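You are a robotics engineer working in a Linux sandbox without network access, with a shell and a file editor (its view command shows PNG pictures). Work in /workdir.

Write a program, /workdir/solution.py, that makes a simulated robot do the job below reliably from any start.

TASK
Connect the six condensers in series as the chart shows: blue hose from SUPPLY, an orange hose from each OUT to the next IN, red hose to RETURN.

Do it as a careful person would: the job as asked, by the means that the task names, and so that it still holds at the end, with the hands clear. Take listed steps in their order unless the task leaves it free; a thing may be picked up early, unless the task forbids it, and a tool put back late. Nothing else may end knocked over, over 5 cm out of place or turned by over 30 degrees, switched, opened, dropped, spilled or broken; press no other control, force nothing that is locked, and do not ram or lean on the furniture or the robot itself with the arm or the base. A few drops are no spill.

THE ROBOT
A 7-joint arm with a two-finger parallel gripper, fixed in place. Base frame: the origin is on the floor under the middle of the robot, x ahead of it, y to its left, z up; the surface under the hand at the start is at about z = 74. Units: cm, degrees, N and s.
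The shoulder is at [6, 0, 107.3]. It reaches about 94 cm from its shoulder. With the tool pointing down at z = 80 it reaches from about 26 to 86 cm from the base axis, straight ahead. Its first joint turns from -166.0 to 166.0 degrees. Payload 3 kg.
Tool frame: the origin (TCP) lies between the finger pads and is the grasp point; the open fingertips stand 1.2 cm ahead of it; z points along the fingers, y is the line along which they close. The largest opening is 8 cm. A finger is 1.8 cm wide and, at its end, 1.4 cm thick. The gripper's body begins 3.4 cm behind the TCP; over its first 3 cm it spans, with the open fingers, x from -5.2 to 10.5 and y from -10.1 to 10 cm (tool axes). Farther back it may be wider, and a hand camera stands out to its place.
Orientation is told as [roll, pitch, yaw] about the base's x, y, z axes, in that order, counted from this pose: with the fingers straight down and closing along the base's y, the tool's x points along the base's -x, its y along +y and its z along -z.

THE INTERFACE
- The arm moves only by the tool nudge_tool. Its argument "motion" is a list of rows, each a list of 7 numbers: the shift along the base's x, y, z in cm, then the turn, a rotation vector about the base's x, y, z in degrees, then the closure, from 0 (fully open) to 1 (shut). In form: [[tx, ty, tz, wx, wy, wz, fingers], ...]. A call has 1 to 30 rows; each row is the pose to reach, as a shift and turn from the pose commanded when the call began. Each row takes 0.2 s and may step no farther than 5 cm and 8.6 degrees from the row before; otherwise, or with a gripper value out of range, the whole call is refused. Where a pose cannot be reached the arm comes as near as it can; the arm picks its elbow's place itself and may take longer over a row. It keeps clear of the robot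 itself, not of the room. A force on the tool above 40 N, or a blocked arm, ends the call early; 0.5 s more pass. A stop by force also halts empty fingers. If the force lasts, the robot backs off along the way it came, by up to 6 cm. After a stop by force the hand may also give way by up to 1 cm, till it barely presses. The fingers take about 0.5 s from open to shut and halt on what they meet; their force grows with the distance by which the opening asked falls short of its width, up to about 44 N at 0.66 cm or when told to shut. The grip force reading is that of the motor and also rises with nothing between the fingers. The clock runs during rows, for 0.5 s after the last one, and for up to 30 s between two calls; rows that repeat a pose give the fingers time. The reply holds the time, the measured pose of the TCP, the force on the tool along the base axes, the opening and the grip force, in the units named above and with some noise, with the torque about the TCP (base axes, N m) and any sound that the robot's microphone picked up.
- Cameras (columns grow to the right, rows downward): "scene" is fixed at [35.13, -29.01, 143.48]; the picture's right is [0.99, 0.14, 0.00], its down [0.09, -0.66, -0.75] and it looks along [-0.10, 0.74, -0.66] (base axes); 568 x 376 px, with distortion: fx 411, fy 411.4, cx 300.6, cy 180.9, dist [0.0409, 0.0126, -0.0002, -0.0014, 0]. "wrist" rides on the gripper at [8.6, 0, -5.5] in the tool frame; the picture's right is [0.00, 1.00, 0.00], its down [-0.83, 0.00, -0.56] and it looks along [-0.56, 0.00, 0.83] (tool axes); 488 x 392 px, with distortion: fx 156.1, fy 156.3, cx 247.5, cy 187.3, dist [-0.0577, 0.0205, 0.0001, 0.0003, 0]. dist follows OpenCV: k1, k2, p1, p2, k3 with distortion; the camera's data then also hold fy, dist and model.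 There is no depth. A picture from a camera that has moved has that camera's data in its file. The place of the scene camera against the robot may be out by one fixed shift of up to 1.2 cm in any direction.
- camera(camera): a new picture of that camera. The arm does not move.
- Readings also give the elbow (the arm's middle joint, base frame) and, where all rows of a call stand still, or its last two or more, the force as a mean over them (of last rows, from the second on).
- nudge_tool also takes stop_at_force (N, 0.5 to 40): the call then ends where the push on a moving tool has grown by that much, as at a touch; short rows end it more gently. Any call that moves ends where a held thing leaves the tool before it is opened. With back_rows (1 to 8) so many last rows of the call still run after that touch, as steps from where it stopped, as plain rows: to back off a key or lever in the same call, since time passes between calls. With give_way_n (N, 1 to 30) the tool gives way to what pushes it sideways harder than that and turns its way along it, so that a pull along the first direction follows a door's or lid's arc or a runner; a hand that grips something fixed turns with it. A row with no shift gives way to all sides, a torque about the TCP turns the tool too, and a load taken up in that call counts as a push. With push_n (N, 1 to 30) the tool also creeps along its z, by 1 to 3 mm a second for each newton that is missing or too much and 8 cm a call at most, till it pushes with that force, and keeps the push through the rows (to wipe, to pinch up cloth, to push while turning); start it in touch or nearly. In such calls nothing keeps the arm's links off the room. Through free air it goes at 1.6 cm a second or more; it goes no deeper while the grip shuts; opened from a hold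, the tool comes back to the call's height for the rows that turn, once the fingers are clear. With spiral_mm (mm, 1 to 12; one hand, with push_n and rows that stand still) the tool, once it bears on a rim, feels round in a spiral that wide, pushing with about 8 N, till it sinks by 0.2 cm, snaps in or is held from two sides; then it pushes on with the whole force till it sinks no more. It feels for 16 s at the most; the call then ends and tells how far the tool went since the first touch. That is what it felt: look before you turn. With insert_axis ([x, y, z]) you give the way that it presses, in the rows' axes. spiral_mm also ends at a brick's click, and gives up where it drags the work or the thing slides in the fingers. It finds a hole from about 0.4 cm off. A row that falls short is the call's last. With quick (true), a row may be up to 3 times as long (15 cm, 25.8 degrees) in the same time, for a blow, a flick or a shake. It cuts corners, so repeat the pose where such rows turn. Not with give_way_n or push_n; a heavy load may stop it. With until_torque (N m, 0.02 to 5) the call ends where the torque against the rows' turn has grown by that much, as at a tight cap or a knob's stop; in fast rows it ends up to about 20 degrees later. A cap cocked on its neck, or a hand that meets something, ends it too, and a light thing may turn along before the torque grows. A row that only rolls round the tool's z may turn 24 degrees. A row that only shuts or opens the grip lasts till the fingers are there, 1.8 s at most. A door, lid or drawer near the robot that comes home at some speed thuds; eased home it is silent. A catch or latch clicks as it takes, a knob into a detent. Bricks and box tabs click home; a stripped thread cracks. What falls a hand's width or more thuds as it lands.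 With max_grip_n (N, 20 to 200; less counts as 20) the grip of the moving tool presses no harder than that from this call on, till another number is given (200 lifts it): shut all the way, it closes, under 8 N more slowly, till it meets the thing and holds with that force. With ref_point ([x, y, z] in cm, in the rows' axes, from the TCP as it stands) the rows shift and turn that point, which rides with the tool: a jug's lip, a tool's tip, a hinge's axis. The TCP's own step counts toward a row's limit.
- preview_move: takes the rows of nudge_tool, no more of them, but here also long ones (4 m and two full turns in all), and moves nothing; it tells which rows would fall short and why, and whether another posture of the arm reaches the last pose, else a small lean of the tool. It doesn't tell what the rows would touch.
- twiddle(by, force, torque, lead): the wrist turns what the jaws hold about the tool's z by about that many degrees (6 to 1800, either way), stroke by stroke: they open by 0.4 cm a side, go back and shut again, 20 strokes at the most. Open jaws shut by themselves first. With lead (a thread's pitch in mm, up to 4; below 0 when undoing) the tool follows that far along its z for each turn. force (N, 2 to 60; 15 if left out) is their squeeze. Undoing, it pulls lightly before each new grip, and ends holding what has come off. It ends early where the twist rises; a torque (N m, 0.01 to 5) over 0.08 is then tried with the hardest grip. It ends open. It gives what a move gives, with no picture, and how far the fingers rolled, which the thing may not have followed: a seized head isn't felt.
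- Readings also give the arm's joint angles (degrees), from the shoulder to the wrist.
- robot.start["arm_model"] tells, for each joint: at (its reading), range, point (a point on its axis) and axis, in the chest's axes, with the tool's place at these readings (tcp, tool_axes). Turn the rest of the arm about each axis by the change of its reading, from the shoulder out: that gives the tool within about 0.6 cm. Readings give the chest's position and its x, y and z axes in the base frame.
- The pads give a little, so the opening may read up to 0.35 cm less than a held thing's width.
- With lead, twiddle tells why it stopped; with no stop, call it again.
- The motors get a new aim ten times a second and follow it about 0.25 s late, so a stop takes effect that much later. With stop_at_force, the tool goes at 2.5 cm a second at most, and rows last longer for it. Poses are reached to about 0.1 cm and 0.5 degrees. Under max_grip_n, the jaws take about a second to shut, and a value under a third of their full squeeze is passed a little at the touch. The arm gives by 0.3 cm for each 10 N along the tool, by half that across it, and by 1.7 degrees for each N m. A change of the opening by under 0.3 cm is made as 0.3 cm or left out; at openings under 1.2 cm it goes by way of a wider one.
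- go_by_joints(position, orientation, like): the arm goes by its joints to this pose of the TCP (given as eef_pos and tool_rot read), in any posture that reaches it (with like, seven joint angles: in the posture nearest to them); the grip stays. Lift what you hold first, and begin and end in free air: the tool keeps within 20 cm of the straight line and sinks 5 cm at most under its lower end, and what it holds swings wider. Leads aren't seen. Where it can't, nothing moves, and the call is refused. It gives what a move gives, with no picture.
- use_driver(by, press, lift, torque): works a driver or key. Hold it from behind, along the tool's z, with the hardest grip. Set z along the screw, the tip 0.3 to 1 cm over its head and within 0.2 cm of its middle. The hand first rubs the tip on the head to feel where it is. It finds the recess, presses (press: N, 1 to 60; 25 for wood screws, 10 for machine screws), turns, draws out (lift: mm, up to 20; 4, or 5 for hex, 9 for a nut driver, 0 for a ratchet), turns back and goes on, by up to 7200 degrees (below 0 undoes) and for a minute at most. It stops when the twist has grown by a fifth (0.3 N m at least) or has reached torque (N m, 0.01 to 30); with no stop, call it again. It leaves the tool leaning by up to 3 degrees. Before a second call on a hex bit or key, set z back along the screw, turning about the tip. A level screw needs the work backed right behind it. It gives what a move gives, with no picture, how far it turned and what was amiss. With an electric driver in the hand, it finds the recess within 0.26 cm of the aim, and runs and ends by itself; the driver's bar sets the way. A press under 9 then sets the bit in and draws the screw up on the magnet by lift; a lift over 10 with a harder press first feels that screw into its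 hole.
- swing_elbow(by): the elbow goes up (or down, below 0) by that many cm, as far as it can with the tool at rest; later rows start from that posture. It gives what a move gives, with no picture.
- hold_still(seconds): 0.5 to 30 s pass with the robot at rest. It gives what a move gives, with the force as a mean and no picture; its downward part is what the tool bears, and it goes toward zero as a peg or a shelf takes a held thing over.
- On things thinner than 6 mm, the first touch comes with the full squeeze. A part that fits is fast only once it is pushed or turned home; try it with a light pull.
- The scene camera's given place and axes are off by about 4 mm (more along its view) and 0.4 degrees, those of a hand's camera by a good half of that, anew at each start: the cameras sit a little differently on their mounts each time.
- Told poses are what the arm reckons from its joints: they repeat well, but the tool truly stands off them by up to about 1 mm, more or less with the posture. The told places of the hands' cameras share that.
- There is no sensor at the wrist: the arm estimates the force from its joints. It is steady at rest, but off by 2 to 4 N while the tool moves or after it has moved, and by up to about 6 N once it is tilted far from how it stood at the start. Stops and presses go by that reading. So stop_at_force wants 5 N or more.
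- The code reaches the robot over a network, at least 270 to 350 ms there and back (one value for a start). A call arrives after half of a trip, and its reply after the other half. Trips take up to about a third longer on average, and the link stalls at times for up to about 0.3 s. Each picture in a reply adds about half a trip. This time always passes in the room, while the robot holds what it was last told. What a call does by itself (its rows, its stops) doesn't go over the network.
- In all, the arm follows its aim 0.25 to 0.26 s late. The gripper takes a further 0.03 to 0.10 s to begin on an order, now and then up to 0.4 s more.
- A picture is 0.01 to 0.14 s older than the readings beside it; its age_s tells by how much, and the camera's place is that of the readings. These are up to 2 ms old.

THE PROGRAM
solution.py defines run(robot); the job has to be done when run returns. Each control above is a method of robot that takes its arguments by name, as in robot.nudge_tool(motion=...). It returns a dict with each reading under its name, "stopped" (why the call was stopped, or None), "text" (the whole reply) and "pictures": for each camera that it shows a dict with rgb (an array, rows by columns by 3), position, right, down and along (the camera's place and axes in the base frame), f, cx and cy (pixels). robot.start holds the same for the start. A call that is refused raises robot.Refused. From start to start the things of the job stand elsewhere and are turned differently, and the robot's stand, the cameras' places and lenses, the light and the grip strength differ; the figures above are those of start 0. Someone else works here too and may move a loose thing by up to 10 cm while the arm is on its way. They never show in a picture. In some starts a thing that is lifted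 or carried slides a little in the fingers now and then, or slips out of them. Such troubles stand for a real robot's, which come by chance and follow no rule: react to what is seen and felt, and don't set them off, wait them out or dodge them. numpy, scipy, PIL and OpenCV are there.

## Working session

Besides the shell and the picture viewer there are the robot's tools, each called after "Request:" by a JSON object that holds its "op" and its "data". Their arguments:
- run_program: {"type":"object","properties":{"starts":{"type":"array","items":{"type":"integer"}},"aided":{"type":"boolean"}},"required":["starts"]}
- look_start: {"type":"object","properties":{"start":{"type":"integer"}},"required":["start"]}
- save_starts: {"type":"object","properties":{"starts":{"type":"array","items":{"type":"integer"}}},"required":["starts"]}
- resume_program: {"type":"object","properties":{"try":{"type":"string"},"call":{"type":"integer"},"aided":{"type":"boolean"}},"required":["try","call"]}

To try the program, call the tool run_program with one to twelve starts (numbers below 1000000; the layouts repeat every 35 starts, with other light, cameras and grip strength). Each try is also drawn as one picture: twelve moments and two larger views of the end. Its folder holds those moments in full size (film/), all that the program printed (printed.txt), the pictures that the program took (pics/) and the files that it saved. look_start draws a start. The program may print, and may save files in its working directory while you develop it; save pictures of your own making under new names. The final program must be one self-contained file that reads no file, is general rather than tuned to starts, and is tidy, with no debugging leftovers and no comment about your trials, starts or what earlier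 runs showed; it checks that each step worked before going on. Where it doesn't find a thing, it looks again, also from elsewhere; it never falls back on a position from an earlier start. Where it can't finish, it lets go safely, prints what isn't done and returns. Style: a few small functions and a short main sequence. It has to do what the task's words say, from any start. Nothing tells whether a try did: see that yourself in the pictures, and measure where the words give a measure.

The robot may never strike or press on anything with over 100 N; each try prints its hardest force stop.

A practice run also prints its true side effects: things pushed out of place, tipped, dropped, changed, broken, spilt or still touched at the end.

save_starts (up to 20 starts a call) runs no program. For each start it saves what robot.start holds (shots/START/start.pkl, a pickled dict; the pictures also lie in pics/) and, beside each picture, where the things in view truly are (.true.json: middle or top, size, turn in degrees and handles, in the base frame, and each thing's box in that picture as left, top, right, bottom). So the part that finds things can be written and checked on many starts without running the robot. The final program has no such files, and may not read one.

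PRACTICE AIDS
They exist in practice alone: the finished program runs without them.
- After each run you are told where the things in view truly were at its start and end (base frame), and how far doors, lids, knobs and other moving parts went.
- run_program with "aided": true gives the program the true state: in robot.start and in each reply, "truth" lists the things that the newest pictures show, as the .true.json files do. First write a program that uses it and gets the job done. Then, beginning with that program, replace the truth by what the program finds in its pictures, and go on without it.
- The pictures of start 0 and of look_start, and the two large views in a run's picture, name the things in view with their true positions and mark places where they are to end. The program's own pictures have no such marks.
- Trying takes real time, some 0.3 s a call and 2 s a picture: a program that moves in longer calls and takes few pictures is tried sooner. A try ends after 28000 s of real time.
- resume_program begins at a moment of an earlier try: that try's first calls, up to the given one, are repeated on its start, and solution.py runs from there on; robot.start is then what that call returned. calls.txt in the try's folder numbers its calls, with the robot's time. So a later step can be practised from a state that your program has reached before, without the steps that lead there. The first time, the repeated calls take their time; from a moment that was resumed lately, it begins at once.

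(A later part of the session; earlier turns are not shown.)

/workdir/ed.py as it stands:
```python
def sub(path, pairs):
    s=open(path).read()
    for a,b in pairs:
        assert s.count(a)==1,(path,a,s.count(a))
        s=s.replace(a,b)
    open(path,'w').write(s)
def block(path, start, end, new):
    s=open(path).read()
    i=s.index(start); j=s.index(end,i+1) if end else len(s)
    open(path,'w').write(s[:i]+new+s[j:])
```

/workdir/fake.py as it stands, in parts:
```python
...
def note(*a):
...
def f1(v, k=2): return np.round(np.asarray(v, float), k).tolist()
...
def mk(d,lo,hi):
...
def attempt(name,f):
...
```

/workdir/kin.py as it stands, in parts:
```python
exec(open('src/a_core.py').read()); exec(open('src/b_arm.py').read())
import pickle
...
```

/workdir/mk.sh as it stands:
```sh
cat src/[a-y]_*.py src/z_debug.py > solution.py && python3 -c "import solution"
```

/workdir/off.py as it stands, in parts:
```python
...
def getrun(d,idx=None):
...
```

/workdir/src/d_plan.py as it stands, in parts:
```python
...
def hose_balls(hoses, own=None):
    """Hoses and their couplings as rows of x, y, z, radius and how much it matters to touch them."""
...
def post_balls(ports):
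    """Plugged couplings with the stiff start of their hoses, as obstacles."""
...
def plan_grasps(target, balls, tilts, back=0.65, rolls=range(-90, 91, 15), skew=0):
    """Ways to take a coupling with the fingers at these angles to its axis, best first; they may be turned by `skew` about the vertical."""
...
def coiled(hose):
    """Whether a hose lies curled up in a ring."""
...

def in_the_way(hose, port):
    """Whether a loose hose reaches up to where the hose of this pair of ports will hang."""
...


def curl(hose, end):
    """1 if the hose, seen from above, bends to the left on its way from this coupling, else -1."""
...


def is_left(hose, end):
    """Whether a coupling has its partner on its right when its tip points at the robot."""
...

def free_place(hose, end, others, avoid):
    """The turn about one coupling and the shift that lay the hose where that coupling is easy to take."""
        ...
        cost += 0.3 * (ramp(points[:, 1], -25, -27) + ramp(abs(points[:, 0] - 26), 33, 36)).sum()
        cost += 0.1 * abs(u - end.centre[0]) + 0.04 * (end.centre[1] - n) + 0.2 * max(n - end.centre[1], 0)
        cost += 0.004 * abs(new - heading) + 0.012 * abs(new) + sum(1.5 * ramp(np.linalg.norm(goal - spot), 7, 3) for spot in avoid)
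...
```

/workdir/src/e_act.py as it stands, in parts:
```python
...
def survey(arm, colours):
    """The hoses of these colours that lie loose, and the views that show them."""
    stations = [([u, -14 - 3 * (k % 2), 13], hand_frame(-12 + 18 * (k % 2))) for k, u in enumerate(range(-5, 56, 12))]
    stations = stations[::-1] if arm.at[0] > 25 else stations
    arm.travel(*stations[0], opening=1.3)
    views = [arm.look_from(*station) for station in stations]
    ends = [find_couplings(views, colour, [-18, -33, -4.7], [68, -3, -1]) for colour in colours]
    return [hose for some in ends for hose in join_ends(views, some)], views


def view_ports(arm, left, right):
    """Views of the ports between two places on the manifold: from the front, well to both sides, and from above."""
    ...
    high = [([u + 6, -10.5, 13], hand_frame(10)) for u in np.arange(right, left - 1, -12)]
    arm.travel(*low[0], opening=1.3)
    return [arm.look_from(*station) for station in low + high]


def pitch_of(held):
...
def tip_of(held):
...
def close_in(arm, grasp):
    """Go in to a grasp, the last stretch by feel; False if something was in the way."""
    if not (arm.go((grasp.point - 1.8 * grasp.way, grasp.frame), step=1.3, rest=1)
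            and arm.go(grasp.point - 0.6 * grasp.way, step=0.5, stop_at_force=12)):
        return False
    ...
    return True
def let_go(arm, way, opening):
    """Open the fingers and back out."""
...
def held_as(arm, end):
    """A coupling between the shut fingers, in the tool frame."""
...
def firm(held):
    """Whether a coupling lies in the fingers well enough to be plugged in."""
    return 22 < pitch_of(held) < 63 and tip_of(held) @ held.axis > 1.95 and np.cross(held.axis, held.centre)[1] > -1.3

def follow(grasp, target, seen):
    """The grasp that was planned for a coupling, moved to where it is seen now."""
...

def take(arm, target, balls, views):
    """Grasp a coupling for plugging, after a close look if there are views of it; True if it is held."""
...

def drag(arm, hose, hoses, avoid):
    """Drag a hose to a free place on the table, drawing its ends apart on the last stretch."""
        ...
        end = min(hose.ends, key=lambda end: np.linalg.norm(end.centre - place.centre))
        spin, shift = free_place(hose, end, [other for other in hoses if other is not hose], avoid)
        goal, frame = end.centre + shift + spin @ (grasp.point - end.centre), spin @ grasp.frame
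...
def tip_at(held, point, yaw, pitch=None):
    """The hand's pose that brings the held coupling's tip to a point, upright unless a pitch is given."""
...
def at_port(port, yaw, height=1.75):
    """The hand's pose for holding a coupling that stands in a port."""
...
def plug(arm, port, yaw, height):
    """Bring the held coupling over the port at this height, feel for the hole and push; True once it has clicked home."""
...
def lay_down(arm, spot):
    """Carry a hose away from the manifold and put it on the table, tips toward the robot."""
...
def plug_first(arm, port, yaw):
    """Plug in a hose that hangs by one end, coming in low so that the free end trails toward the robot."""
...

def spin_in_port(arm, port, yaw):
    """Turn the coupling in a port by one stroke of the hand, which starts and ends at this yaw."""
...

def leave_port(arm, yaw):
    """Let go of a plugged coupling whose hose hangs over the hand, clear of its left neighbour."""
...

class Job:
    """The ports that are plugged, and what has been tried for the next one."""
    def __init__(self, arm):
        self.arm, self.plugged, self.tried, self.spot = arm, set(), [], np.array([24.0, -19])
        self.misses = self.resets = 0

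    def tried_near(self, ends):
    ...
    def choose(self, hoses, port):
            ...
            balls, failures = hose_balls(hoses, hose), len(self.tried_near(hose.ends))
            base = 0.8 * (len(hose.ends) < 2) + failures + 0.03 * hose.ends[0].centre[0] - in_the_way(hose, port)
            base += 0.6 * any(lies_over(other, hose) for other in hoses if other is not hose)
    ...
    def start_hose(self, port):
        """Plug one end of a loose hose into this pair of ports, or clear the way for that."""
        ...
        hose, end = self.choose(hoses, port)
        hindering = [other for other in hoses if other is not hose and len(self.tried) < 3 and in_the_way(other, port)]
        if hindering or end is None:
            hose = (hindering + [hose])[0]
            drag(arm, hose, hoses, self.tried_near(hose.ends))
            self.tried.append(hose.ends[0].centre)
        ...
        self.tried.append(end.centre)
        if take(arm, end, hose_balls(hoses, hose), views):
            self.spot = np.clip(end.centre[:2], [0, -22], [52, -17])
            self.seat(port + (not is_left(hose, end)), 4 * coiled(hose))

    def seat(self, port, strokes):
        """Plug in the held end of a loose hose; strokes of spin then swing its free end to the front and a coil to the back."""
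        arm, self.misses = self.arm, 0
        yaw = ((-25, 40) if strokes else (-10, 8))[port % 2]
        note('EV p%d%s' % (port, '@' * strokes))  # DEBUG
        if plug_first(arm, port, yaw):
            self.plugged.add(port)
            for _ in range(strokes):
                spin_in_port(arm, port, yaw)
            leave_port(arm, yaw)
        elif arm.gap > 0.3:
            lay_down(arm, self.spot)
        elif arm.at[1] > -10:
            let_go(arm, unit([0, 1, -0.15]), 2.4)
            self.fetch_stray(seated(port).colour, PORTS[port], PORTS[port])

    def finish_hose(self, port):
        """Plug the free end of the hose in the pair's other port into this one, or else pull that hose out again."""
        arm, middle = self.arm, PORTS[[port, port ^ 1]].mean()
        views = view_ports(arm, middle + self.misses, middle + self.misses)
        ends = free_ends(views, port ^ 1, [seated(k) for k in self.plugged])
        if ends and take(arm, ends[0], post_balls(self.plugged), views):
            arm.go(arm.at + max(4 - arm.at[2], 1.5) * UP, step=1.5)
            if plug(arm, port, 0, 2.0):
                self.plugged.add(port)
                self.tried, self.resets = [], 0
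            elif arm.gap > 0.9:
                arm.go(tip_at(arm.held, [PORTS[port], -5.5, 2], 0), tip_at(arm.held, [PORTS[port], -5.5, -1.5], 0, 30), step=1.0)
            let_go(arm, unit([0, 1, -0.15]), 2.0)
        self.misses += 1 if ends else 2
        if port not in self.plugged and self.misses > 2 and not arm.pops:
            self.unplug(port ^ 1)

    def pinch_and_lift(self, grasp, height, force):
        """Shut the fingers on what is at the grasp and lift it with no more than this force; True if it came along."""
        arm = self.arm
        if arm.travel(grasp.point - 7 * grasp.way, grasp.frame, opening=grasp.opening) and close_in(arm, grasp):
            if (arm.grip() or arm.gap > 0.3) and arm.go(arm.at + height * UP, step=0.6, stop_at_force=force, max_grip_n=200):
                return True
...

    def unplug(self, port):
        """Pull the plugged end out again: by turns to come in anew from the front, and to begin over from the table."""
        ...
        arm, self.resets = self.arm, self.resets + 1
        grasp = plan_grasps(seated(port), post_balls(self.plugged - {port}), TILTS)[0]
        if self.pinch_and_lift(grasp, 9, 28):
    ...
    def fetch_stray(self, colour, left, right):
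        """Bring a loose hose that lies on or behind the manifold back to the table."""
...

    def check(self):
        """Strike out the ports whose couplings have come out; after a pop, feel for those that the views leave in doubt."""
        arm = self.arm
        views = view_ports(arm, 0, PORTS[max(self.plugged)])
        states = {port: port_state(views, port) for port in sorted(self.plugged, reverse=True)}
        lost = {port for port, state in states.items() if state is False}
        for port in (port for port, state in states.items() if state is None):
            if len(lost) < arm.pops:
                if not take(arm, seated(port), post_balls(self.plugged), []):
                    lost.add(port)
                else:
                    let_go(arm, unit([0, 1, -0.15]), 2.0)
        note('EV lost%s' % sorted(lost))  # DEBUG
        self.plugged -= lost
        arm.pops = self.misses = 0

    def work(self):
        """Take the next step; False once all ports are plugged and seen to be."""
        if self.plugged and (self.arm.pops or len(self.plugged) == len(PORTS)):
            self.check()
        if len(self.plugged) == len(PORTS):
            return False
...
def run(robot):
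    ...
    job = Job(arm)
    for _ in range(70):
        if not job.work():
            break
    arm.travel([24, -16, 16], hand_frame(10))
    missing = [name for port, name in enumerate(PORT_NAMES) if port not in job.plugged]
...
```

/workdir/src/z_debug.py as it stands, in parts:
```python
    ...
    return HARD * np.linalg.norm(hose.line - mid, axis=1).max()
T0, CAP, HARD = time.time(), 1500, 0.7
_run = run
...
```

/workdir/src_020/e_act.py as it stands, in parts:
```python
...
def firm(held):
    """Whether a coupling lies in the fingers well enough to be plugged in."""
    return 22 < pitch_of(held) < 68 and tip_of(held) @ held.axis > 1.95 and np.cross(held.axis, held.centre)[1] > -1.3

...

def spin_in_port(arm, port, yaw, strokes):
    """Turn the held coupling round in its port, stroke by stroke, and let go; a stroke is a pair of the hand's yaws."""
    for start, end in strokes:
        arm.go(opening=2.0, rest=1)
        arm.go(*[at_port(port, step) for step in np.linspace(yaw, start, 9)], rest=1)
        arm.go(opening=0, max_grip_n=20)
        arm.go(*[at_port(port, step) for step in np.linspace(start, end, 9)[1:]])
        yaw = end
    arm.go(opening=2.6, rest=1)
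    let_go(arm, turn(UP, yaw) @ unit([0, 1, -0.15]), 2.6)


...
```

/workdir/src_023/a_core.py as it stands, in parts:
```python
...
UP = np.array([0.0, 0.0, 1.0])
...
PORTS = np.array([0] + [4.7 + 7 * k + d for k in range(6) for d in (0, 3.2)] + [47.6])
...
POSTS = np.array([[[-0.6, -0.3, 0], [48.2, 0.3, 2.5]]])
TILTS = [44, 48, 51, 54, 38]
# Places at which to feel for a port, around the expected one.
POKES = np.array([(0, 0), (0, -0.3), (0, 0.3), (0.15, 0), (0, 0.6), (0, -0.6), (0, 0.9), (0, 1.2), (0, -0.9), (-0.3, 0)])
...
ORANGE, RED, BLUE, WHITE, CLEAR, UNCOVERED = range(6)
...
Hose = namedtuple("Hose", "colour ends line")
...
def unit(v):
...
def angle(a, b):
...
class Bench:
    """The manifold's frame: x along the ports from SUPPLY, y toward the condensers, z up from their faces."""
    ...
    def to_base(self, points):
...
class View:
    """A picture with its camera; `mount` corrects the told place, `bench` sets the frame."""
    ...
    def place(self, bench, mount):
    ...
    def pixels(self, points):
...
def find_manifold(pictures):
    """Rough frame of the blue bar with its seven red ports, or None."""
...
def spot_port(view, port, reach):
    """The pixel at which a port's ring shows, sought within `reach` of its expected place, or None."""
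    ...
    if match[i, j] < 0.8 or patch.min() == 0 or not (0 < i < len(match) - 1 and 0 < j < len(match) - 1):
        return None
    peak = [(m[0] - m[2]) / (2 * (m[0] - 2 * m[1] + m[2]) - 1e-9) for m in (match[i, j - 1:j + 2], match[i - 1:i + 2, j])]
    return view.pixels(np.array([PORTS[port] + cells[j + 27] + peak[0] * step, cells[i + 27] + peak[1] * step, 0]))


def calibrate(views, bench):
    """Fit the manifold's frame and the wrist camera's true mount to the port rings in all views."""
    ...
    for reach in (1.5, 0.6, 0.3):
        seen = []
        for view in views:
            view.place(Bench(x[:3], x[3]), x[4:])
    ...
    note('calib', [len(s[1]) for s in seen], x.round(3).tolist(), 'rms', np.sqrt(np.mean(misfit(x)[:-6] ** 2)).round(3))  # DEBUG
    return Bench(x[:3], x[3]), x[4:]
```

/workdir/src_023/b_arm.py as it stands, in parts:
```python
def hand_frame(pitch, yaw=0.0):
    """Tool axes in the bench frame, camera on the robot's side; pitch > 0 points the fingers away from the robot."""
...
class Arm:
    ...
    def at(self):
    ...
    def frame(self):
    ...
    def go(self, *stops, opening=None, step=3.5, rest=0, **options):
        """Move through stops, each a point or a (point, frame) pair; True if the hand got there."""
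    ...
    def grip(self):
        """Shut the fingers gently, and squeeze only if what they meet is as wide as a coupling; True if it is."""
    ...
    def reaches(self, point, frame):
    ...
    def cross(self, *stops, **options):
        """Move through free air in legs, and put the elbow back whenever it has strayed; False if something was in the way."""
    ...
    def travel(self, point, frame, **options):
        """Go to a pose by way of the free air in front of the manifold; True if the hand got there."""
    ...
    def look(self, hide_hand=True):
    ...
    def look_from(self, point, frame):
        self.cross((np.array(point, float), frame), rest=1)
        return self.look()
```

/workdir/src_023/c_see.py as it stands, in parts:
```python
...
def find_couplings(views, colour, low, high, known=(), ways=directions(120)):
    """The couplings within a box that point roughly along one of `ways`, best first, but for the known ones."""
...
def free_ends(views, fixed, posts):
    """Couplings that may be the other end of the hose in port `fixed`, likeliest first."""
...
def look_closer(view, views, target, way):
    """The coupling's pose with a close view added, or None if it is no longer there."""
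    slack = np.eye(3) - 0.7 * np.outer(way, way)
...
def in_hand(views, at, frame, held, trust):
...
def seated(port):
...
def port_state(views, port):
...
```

```bash
cd /workdir && cat > e7.py <<'E'
from ed import *
sub('src/a_core.py',[("TILTS = [44, 48, 51, 54, 38]\n",
"""TILTS = [44, 48, 51, 54, 38, 32]
# Ways to come at a coupling under its own coil: turn about the vertical, tilts, hold behind its middle, forward slope.
STYLES = [(0, [62], 0.75, 0), (33, [56], 0.9, 0), (0, [48, 54], 0.65, 0.3), (-25, [62], 0.7, 0), (30, [48, 54], 0.5, 0), (20, [64], 0.6, 0.2)]
"""),
("""def calibrate(views, bench):""",
'''def sightings(views, reach):
    """The free ports that show near where they are expected, as (view, place, pixel)."""
    spots = [(view, np.array([u, 0, 0]), spot_port(view, port, reach)) for view in views
             for port, u in enumerate(PORTS) if np.linalg.norm([u, 0, 0] - view.eye) < 30]
    return [spot for spot in spots if spot[2] is not None]


def realigned(views, bench):
    """The manifold's frame, moved along if the port rings show that the manifold has shifted."""
    seen = sightings(views, 1.5)
    if len(seen) < 5:
        return bench
    middle = np.mean([place[0] for _, place, _ in seen])

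    def misfit(x):
        errors = [view.pixels(place + [x[0], x[1] + x[2] * (place[0] - middle), 0]) - pixel for view, place, pixel in seen]
        return np.r_[np.ravel(errors), 30 * x[2]]

    along, back, slope = least_squares(misfit, np.zeros(3), loss="soft_l1", f_scale=0.5).x
    note('EV shift' if np.hypot(along, back) > 0.25 else 'shift', len(seen), f1([along, back, slope * 57]))  # DEBUG
    if np.hypot(along, back) < 0.25:
        return bench
    return Bench(bench.to_base([along, back - slope * middle, 0]), bench.yaw + np.degrees(slope))


def calibrate(views, bench):''')])
block('src/a_core.py','        seen = []\n        for view in views:','    return Bench(x[:3], x[3]), x[4:]','''        seen = sightings([view.place(Bench(x[:3], x[3]), x[4:]) for view in views], reach)
        if len(seen) < 2 * len(views):
            return None

        def misfit(x):
            for view in views:
                view.place(Bench(x[:3], x[3]), x[4:])
            return np.concatenate([view.pixels(place) - pixel for view, place, pixel in seen] + [1.2 * x[4:]])

        x = least_squares(misfit, x, loss="soft_l1", f_scale=0.5).x
    note('calib', len(seen), x.round(3).tolist(), 'rms', np.sqrt(np.mean(misfit(x)[:-6] ** 2)).round(3))  # DEBUG
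''')
sub('src/b_arm.py',[('''        self.cross((np.array(point, float), frame), rest=1)
        return self.look()''','''        self.cross((np.array(point, float), frame), rest=1)
        return self.look()

    def tour(self, stations):
        """Views from these poses; the bench frame follows the manifold if they show that it has shifted."""
        self.travel(*stations[0], opening=1.3)
        views = [self.look_from(*station) for station in stations]
        self.bench = realigned(views, self.bench)
        return [view.place(self.bench, self.mount) for view in views]''')])
sub('src/c_see.py',[('''    """The coupling's pose with a close view added, or None if it is no longer there."""''',
'''    """The coupling's pose with a close view added; None if it lay on the open table and is no longer there."""'''),
('''0.6):
        return None
    return seen''','''0.6):
        return target if target.centre[1] > -12 else None
    return seen''')])
block('src/d_plan.py','def in_the_way','def curl','''def in_the_way(line, port):
    """Whether a loose hose reaches up to this pair of ports, or stands up in front of it."""
    u, n, z = (line - [PORTS[port] + 2.5, 0, 0]).T
    return ((abs(u) < 6.5) & (n > -7.5) & (z > -2.5) | (abs(u) < 5.3) & (n > -15) & (z > -2)).any()


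''')
sub('src/d_plan.py',[('def free_place(hose, end, others, avoid):','def free_place(hose, end, others, avoid, port):'),
('''        cost += 0.1 * abs(u - end.centre[0])''','''        cost += 2 * in_the_way(points, port) + 0.1 * abs(u - end.centre[0])''')])
E='src/e_act.py'
sub(E,[('''    stations = stations[::-1] if arm.at[0] > 25 else stations
    arm.travel(*stations[0], opening=1.3)
    views = [arm.look_from(*station) for station in stations]
''','''    views = arm.tour(stations[::-1] if arm.at[0] > 25 else stations)
'''),
('''    arm.travel(*low[0], opening=1.3)
    return [arm.look_from(*station) for station in low + high]''','''    return arm.tour(low + high)'''),
('grasp.frame), step=1.3, rest=1)\n            and','grasp.frame), step=1.3, rest=1, stop_at_force=15)\n            and'),
('22 < pitch_of(held) < 63','22 < pitch_of(held) < 68'),
('def drag(arm, hose, hoses, avoid):','def drag(arm, hose, hoses, avoid, port):'),
('if other is not hose], avoid)','if other is not hose], avoid, port)'),
('- in_the_way(hose, port)','- in_the_way(hose.line, port)'),
('in_the_way(other, port)','in_the_way(other.line, port)'),
('drag(arm, hose, hoses, self.tried_near(hose.ends))','drag(arm, hose, hoses, self.tried_near(hose.ends), port)'),
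('''        if take(arm, end, hose_balls(hoses, hose), views):
''','''        if pick_up(arm, hose, end, hoses, views):
'''),
('self.misses = self.resets = 0','self.ways, self.misses, self.resets = [], 0, 0'),
])
block(E,'def take(','def drag(','''def reachable(arm, grasps):
    """The first of the good grasps that the arm can reach, or None."""
    grasp = next((grasp for grasp in grasps[:24:3] if grasp.cost < 3 and arm.reaches(grasp.point, grasp.frame)), None)
    note('grasp', grasp and (f1(grasp.cost), f1(grasp.point), f1(grasp.frame[:, 2]), f1(grasp.way), f1(grasp.opening), grasp.on_table))  # DEBUG
    return grasp


def hover(arm, target, grasp, views):
    """Come close to a grasp; the coupling as it is seen from there if there are views of it, or None if it is gone."""
    if not (arm.travel(grasp.point - 7 * grasp.way, grasp.frame, opening=grasp.opening)
            and arm.go((grasp.point - 3 * grasp.way, grasp.frame), step=1.5, rest=1, stop_at_force=15)):
        return None
    return look_closer(arm.look(), views, target, grasp.way) if views else target


def take(arm, target, grasp, views):
    """Grasp a coupling for plugging; True if it is held well. One that the hand has pushed along is put back."""
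    seen = hover(arm, target, grasp, views)
    grasp = follow(grasp, target, seen or target)
    for again in (True, False):
        if not (seen and close_in(arm, grasp) and arm.grip()):
            break
        arm.held = held = held_as(arm, seen)
        note('held', f1(held.centre), f1(held.axis))  # DEBUG
        if target.centre[2] > -1.5:
            return True
        arm.held = in_hand([arm.look(hide_hand=False)], arm.at, arm.frame, held, 0.03)
        slid = (arm.held.centre - held.centre) @ held.axis
        note('EV out%.1f/%d' % (tip_of(arm.held) @ arm.held.axis, pitch_of(arm.held)))  # DEBUG
        if firm(arm.held) and (slid > -0.25 or not again):
            return True
        if slid < -0.95 or not again:
            arm.go(arm.at + (target.centre - arm.at - arm.frame @ arm.held.centre) * [1, 1, 0] + 0.3 * UP, step=0.8)
            break
        arm.go(opening=grasp.opening, rest=1)
        grasp, seen = grasp._replace(point=grasp.point + 1.2 * slid * seen.axis), seen._replace(centre=seen.centre + 1.2 * slid * seen.axis)
    let_go(arm, grasp.way, grasp.opening)
    return False


def find_again(arm, end):
    """A coupling on the table that may have moved a little, or None, and new views of it."""
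    views = arm.tour([(np.r_[end.centre[:2] + offset, 12], hand_frame(-5)) for offset in ((-7, 2), (0, 6), (8, 2))])
    ends = find_couplings(views, end.colour, end.centre - [4, 4, 0.8], end.centre + [4, 5, 1.5])
    return next((other for other in ends if np.linalg.norm(other.centre - end.centre) < 2.2), None), views


def pick_up(arm, hose, end, hoses, views):
    """Take a coupling off the table, in one way after the other if its coil is in the way; True if it is held."""
    grasp = reachable(arm, plan_grasps(end, hose_balls(hoses, hose), TILTS))
    if grasp and take(arm, end, grasp, views):
        return True
    balls, outward = hose_balls([other for other in hoses if other is not hose]), -1 if is_left(hose, end) else 1
    for skew, tilts, back, slope in STYLES if coiled(hose) else ():
        if grasp:
            end, views = find_again(arm, end)
        if end is None:
            break
        note('EV y%d/%d' % (skew, tilts[0]))  # DEBUG
        grasp = reachable(arm, plan_grasps(end, balls, tilts, back, [0], outward * skew))
        if grasp and take(arm, end, grasp._replace(way=unit(grasp.way + slope * end.axis)), views):
            return True
    return False


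''')
block(E,'def spin_in_port','def leave_port','''def spin_in_port(arm, port, yaw, strokes):
    """Turn the coupling in a port by strokes of the hand, which start and end at this yaw."""
    arc = [at_port(port, yaw - left * np.sign(yaw)) for left in range(25, -1, -5)]
    for _ in range(strokes):
        arm.go(opening=2.0, rest=1)
        if not (arm.go(arc[0], rest=1, stop_at_force=15) and arm.go(opening=0, max_grip_n=20) and arm.go(*arc[1:], stop_at_force=15)):
            note('EV nospin')  # DEBUG
            return


''')
sub(E,[('''class Job:''','''def leave_loop(arm):
    """Let go at a port and back away, standing the hand up so that the hose's loop slides off it."""
    arm.go(opening=2.0, rest=2)
    arm.go(arm.at + [0, -2.5, 0.4], step=1.5)
    (u, _, z), start = arm.at, (arm.at, arm.frame)
    for side, up in ((0, 2), (6, -1), (-6, -1), (0, 9)):
        arm.go(*[(np.array([u + side, n, z + up]), hand_frame(pitch)) for n, pitch in ((-9, 20), (-14, -10))], stop_at_force=7)
        if not arm.reply["stopped"]:
            return
        note('EV hooked')  # DEBUG
        arm.go(start, step=1.5)


def plug_second(arm, port):
    """Carry the held end of a plugged hose along the front of the manifold and plug it in; True if it clicked home."""
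    arm.go(arm.at + max(4 - arm.at[2], 1.5) * UP, step=1.0)
    behind = (arm.at + arm.frame @ tip_of(arm.held))[1] + 4
    arm.go(arm.at - [0, max(behind, 0), 0], tip_at(arm.held, [PORTS[port], min(behind, 0) - 4, 2], 0), step=1.5)
    home = plug(arm, port, 0, 2.0)
    if not home and arm.gap > 0.9:
        arm.go(tip_at(arm.held, [PORTS[port], -5.5, 2], 0), tip_at(arm.held, [PORTS[port], -5.5, -1.5], 0, 30), step=1.0)
    leave_loop(arm)
    return home


class Job:''')])
block(E,'    def seat(','    def pinch_and_lift','''    def seat(self, port, strokes):
        """Plug in the held end of a loose hose; strokes of spin then swing its free end to the front and a coil to the back."""
        arm, self.ways, self.misses = self.arm, [], 0
        yaw = ((-25, 40) if strokes else (-10, 8))[port % 2]
        note('EV p%d%s' % (port, '@' * strokes))  # DEBUG
        if plug_first(arm, port, yaw):
            self.plugged.add(port)
            spin_in_port(arm, port, yaw, strokes)
            leave_port(arm, yaw)
            return
        if arm.gap > 0.3:
            lay_down(arm, self.spot)
        else:
            let_go(arm, unit([0, 1, -0.15]), 2.4)
        self.fetch_stray(seated(port).colour, PORTS[port], PORTS[port])

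    def connect(self, port, end, views):
        """Take a coupling that hangs or stands at the manifold, from a side not tried yet if that is handy, and plug it in."""
        grasps = plan_grasps(end, post_balls(self.plugged), TILTS)
        grasp = reachable(self.arm, sorted(grasps, key=lambda g: g.cost + 0.25 * sum(angle(g.way, way) < 25 for way in self.ways)))
        if grasp:
            self.ways.append(grasp.way)
            if take(self.arm, end, grasp, views) and plug_second(self.arm, port):
                self.plugged.add(port)
                self.tried, self.ways, self.resets = [], [], 0

    def finish_hose(self, port):
        """Plug the free end of the hose in the pair's other port into this one, or else pull that hose out again."""
        middle = PORTS[[port, port ^ 1]].mean() + self.misses
        views = view_ports(self.arm, middle, middle)
        ends = free_ends(views, port ^ 1, [seated(k) for k in self.plugged])[:1]
        if ends:
            self.connect(port, ends[0], views)
        self.misses += 1 if self.ways else 2
        if port not in self.plugged and self.misses > 2 and not self.arm.pops:
            self.unplug(port ^ 1, hose_balls([Hose(seated(port).colour, ends, [])]))

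''')
sub(E,[('def unplug(self, port):','def unplug(self, port, partner):'),
('post_balls(self.plugged - {port}), TILTS)[0]','np.vstack([post_balls(self.plugged - {port}), partner]), TILTS)[0]')])
block(E,'    def check(','    def work(','''    def check(self):
        """Strike out the ports whose couplings have come out; after a pop, plug those anew that the views leave in doubt."""
        arm = self.arm
        views = view_ports(arm, 0, PORTS[max(self.plugged)])
        states = {port: port_state(views, port) for port in sorted(self.plugged, reverse=True)}
        lost = {port for port, state in states.items() if state is False}
        note('EV lost%s' % sorted(lost))  # DEBUG
        self.plugged -= lost
        unexplained = arm.pops - len(lost)
        for port in (port for port, state in states.items() if state is None):
            if unexplained > 0:
                note('EV anew%d' % port)  # DEBUG
                arm.pops = 0
                self.plugged.discard(port)
                self.connect(port, seated(port), [])
                unexplained += arm.pops - 1
        arm.pops, self.ways, self.misses = 0, [], 0
        for port in {port & ~1 for port in states if not {port, port ^ 1} & self.plugged}:
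            self.fetch_stray(seated(port).colour, PORTS[port], PORTS[port])

''')
sub(E,[('''    for _ in range(70):
        if not job.work():
            break
''','''    for _ in range(80):
        try:
            if not job.work():
                break
        except (robot.Refused, ValueError):
            note('EV EXC', __import__('traceback').format_exc())  # DEBUG
            let_go(arm, arm.frame[:, 2], 2.4)
''')])
E
python3 e7.py && sh mk.sh && cat > f3.py <<'E'
from fake import *
r,j=mk('runs/018_start9',7,16); r.snap=True; attempt('start',lambda:j.start_hose(0))
r.range=(16,23); j.plugged={0}; attempt('finish',lambda:j.finish_hose(1)); j.plugged={0}
attempt('unplug',lambda:j.unplug(0,np.zeros((0,5))));j.plugged={0,1,2};j.arm.pops=3;attempt('check',j.check)
r,j=mk('runs/024_start22',7,16); r.width=1.6; j.plugged={0,1}
hoses,views=survey(j.arm,{ORANGE,RED}); h=min([h for h in hoses if coiled(h)],key=lambda h:h.ends[0].centre[1])
attempt('pick',lambda:pick_up(j.arm,h,min(h.ends,key=lambda e:is_left(h,e)),hoses,views))
attempt('drag',lambda:drag(j.arm,h,hoses,[],2))
r,j=mk('runs/024_start22',0,7)
from off import getrun
L,bench,view=getrun('runs/024_start22')
t=time.time(); vs=[View(view(k).picture) for k in range(7)]; print(calibrate(vs,find_manifold([v.picture for v in vs[:3]]))[0].origin, bench.origin, time.time()-t)
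E
python3 f3.py 2>&1 | cut -c1-170 | grep -v "^# poke\|EV J"
```

```text
===== start
# choices [(2.31, False, [13.0, -20.0, -4.0]), (1.01, True, [13.0, -20.0, -4.0]), (0.61, True, [9.0, -20.0, -4.0])]
# grasp (0.22, [8.87, -18.97, -3.22], [-0.09, -0.71, -0.7], [0.0, 0.0, -1.0], 2.6, True)
# close [8.78, -19.61, -4.1] [-0.13, -0.99, -0.0] -> [8.78, -19.58, -4.08] [-0.13, -0.99, 0.02] [8.77, -19.61, -3.95] 0.77
# held [0.18, 0.0, 0.73] [0.69, -0.0, 0.72]
# in hand [0.18, 0.0, 0.73] [0.69, -0.0, 0.72] -> [0.15, -0.09, 0.76] 45.41 1.03
# EV out2.7/45
# EV p0
# in hand [0.15, -0.09, 0.76] [0.71, -0.0, 0.7] -> [0.11, -0.1, 0.78] 46.04 1.1
-> None
23 s
===== finish
# shift 5 [-0.03, -0.03, 0.03]
# candidate [4.1, -4.2, -1.7] [-0.2, -0.1, -1.0] 0.76 -0.64 True
# grasp (0.12, [4.04, -4.99, -0.9], [0.01, 0.6, -0.8], [0.07, 0.99, -0.12], 2.6, True)
# close [4.06, -4.19, -1.65] [-0.16, -0.12, -0.98] -> [4.06, -4.21, -1.64] [-0.16, -0.12, -0.98] [4.1, -4.49, -1.64] 0.83
# held [0.18, 0.0, 0.73] [0.7, 0.0, 0.71]
# in hand [0.18, 0.0, 0.73] [0.7, 0.0, 0.71] -> [0.22, -0.04, 0.69] 47.37 1.03
# EV out2.6/47
# in hand [0.22, -0.04, 0.69] [0.74, 0.0, 0.68] -> [0.63, 0.0, 1.14] 48.0 1.1
-> None
7 s
===== unplug
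# EV unplug
# EV p0@@
# in hand [0.25, -0.0, 0.66] [0.69, -0.0, 0.72] -> [0.94, 0.04, 1.4] 44.45 1.1
-> None
0 s
===== check
# shift 6 [-0.03, -0.03, -0.02]
# seat 2 [-0.47, -0.52, -0.19] True 0.22
# seat 1 [0.26, -0.1, -1.16] False 0.19
# seat 0 [-0.0, -0.02, -0.03] False 0.62
# EV lost[2]
# EV anew1
# grasp (0.0, [4.7, -0.28, 1.75], [0.0, 0.69, -0.72], [0.0, 1.0, 0.0], 2.6, False)
# held [0.25, -0.0, 0.66] [0.69, 0.0, 0.72]
# in hand [0.25, -0.0, 0.66] [0.69, 0.0, 0.72] -> [0.63, 0.04, 1.13] 44.63 1.1
# shift 6 [-0.03, -0.03, -0.02]
# EV fetch7 [([20.0, -4.0, 1.0], 0.89)]
-> None
3 s
===== pick
# grasp (0.82, [42.43, -16.08, -3.22], [-0.19, -0.66, -0.73], [-0.01, -0.02, -1.0], 2.6, True)
# close [42.24, -16.72, -4.1] [-0.27, -0.96, 0.02] -> [42.25, -16.72, -4.1] [-0.27, -0.96, 0.02] [42.25, -16.75, -3.93] 0.7
# EV y0/62
# grasp (0.12, [42.45, -15.98, -3.24], [-0.13, -0.47, -0.87], [-0.01, -0.02, -1.0], 2.6, True)
# close [42.24, -16.72, -4.1] [-0.27, -0.96, 0.02] -> [42.24, -16.72, -4.1] [-0.27, -0.96, 0.02] [42.13, -16.65, -4.08] 0.1
# EV y33/56
# grasp (0.59, [41.96, -15.84, -3.22], [0.18, -0.55, -0.82], [0.01, -0.02, -1.0], 3.63, True)
# close [42.24, -16.72, -4.1] [-0.27, -0.96, 0.02] -> [42.24, -16.72, -4.11] [-0.27, -0.96, 0.02] [42.25, -16.74, -3.96] 0.7
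# EV y0/48
# grasp (0.12, [42.42, -16.08, -3.22], [-0.19, -0.66, -0.73], [-0.01, -0.02, -1.0], 2.6, True)
# close [42.24, -16.72, -4.1] [-0.27, -0.96, 0.02] -> [42.24, -16.72, -4.1] [-0.27, -0.96, 0.02] [42.25, -16.76, -3.87] 0.7
# EV y-25/62
# grasp (0.48, [42.71, -16.18, -3.24], [-0.32, -0.37, -0.87], [-0.02, -0.01, -1.0], 3.27, True)
# close [42.24, -16.72, -4.1] [-0.27, -0.96, 0.02] -> [42.24, -16.72, -4.11] [-0.27, -0.96, 0.02] [42.13, -16.65, -4.08] 0.1
# EV y30/48
# grasp (0.55, [42.11, -16.22, -3.22], [0.17, -0.66, -0.73], [0.01, -0.02, -1.0], 3.5, True)
# close [42.24, -16.72, -4.1] [-0.27, -0.96, 0.02] -> [42.24, -16.72, -4.11] [-0.27, -0.96, 0.02] [42.25, -16.75, -3.92] 0.7
# EV y20/64
# grasp (0.41, [42.19, -16.1, -3.24], [0.04, -0.45, -0.89], [0.0, -0.02, -1.0], 3.03, True)
# close [42.24, -16.72, -4.1] [-0.27, -0.96, 0.02] -> [42.24, -16.72, -4.11] [-0.27, -0.96, 0.02] [42.27, -16.77, -4.06] 0.66
-> False
23 s
===== drag
# free place [0.28, 15.79, 1.26, 0.22, 0.0]
# drag 0.7 [42.24, -16.72, -4.1] 0.83 [43.49, -16.49, -3.5] 3.72
-> None
1 s
# manifold score 0.92122257
# calib 28 [69.978, 45.437, 78.908, -90.063, 0.11, 0.166, 0.086, 0.057, -0.055, -0.348] rms 0.083
[69.97805732 45.43719276 78.90803773] [69.97805726 45.43719263 78.90803774] 8.544017553329468
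```

```bash
cd /workdir && python3 - <<'E'
from ed import *
sub('src/a_core.py',[('''    along, back, slope = least_squares(misfit, np.zeros(3), loss="soft_l1", f_scale=0.5).x
''','''    fit = least_squares(misfit, np.zeros(3), loss="soft_l1", f_scale=0.5)
    along, back, slope = fit.x
'''),
("f1([along, back, slope * 57]))","f1([along, back, slope * 57]), f1(np.median(abs(fit.fun))))"),
("    if np.hypot(along, back) < 0.25:\n","    if np.hypot(along, back) < 0.25 or np.median(abs(fit.fun)) > 0.5:\n")])
sub('src/z_debug.py',[("time.time(), 1500, 0.7","time.time(), 2400, 0.7")])
E
sh mk.sh && cp -r src src_025
```

```text
(no output)
```

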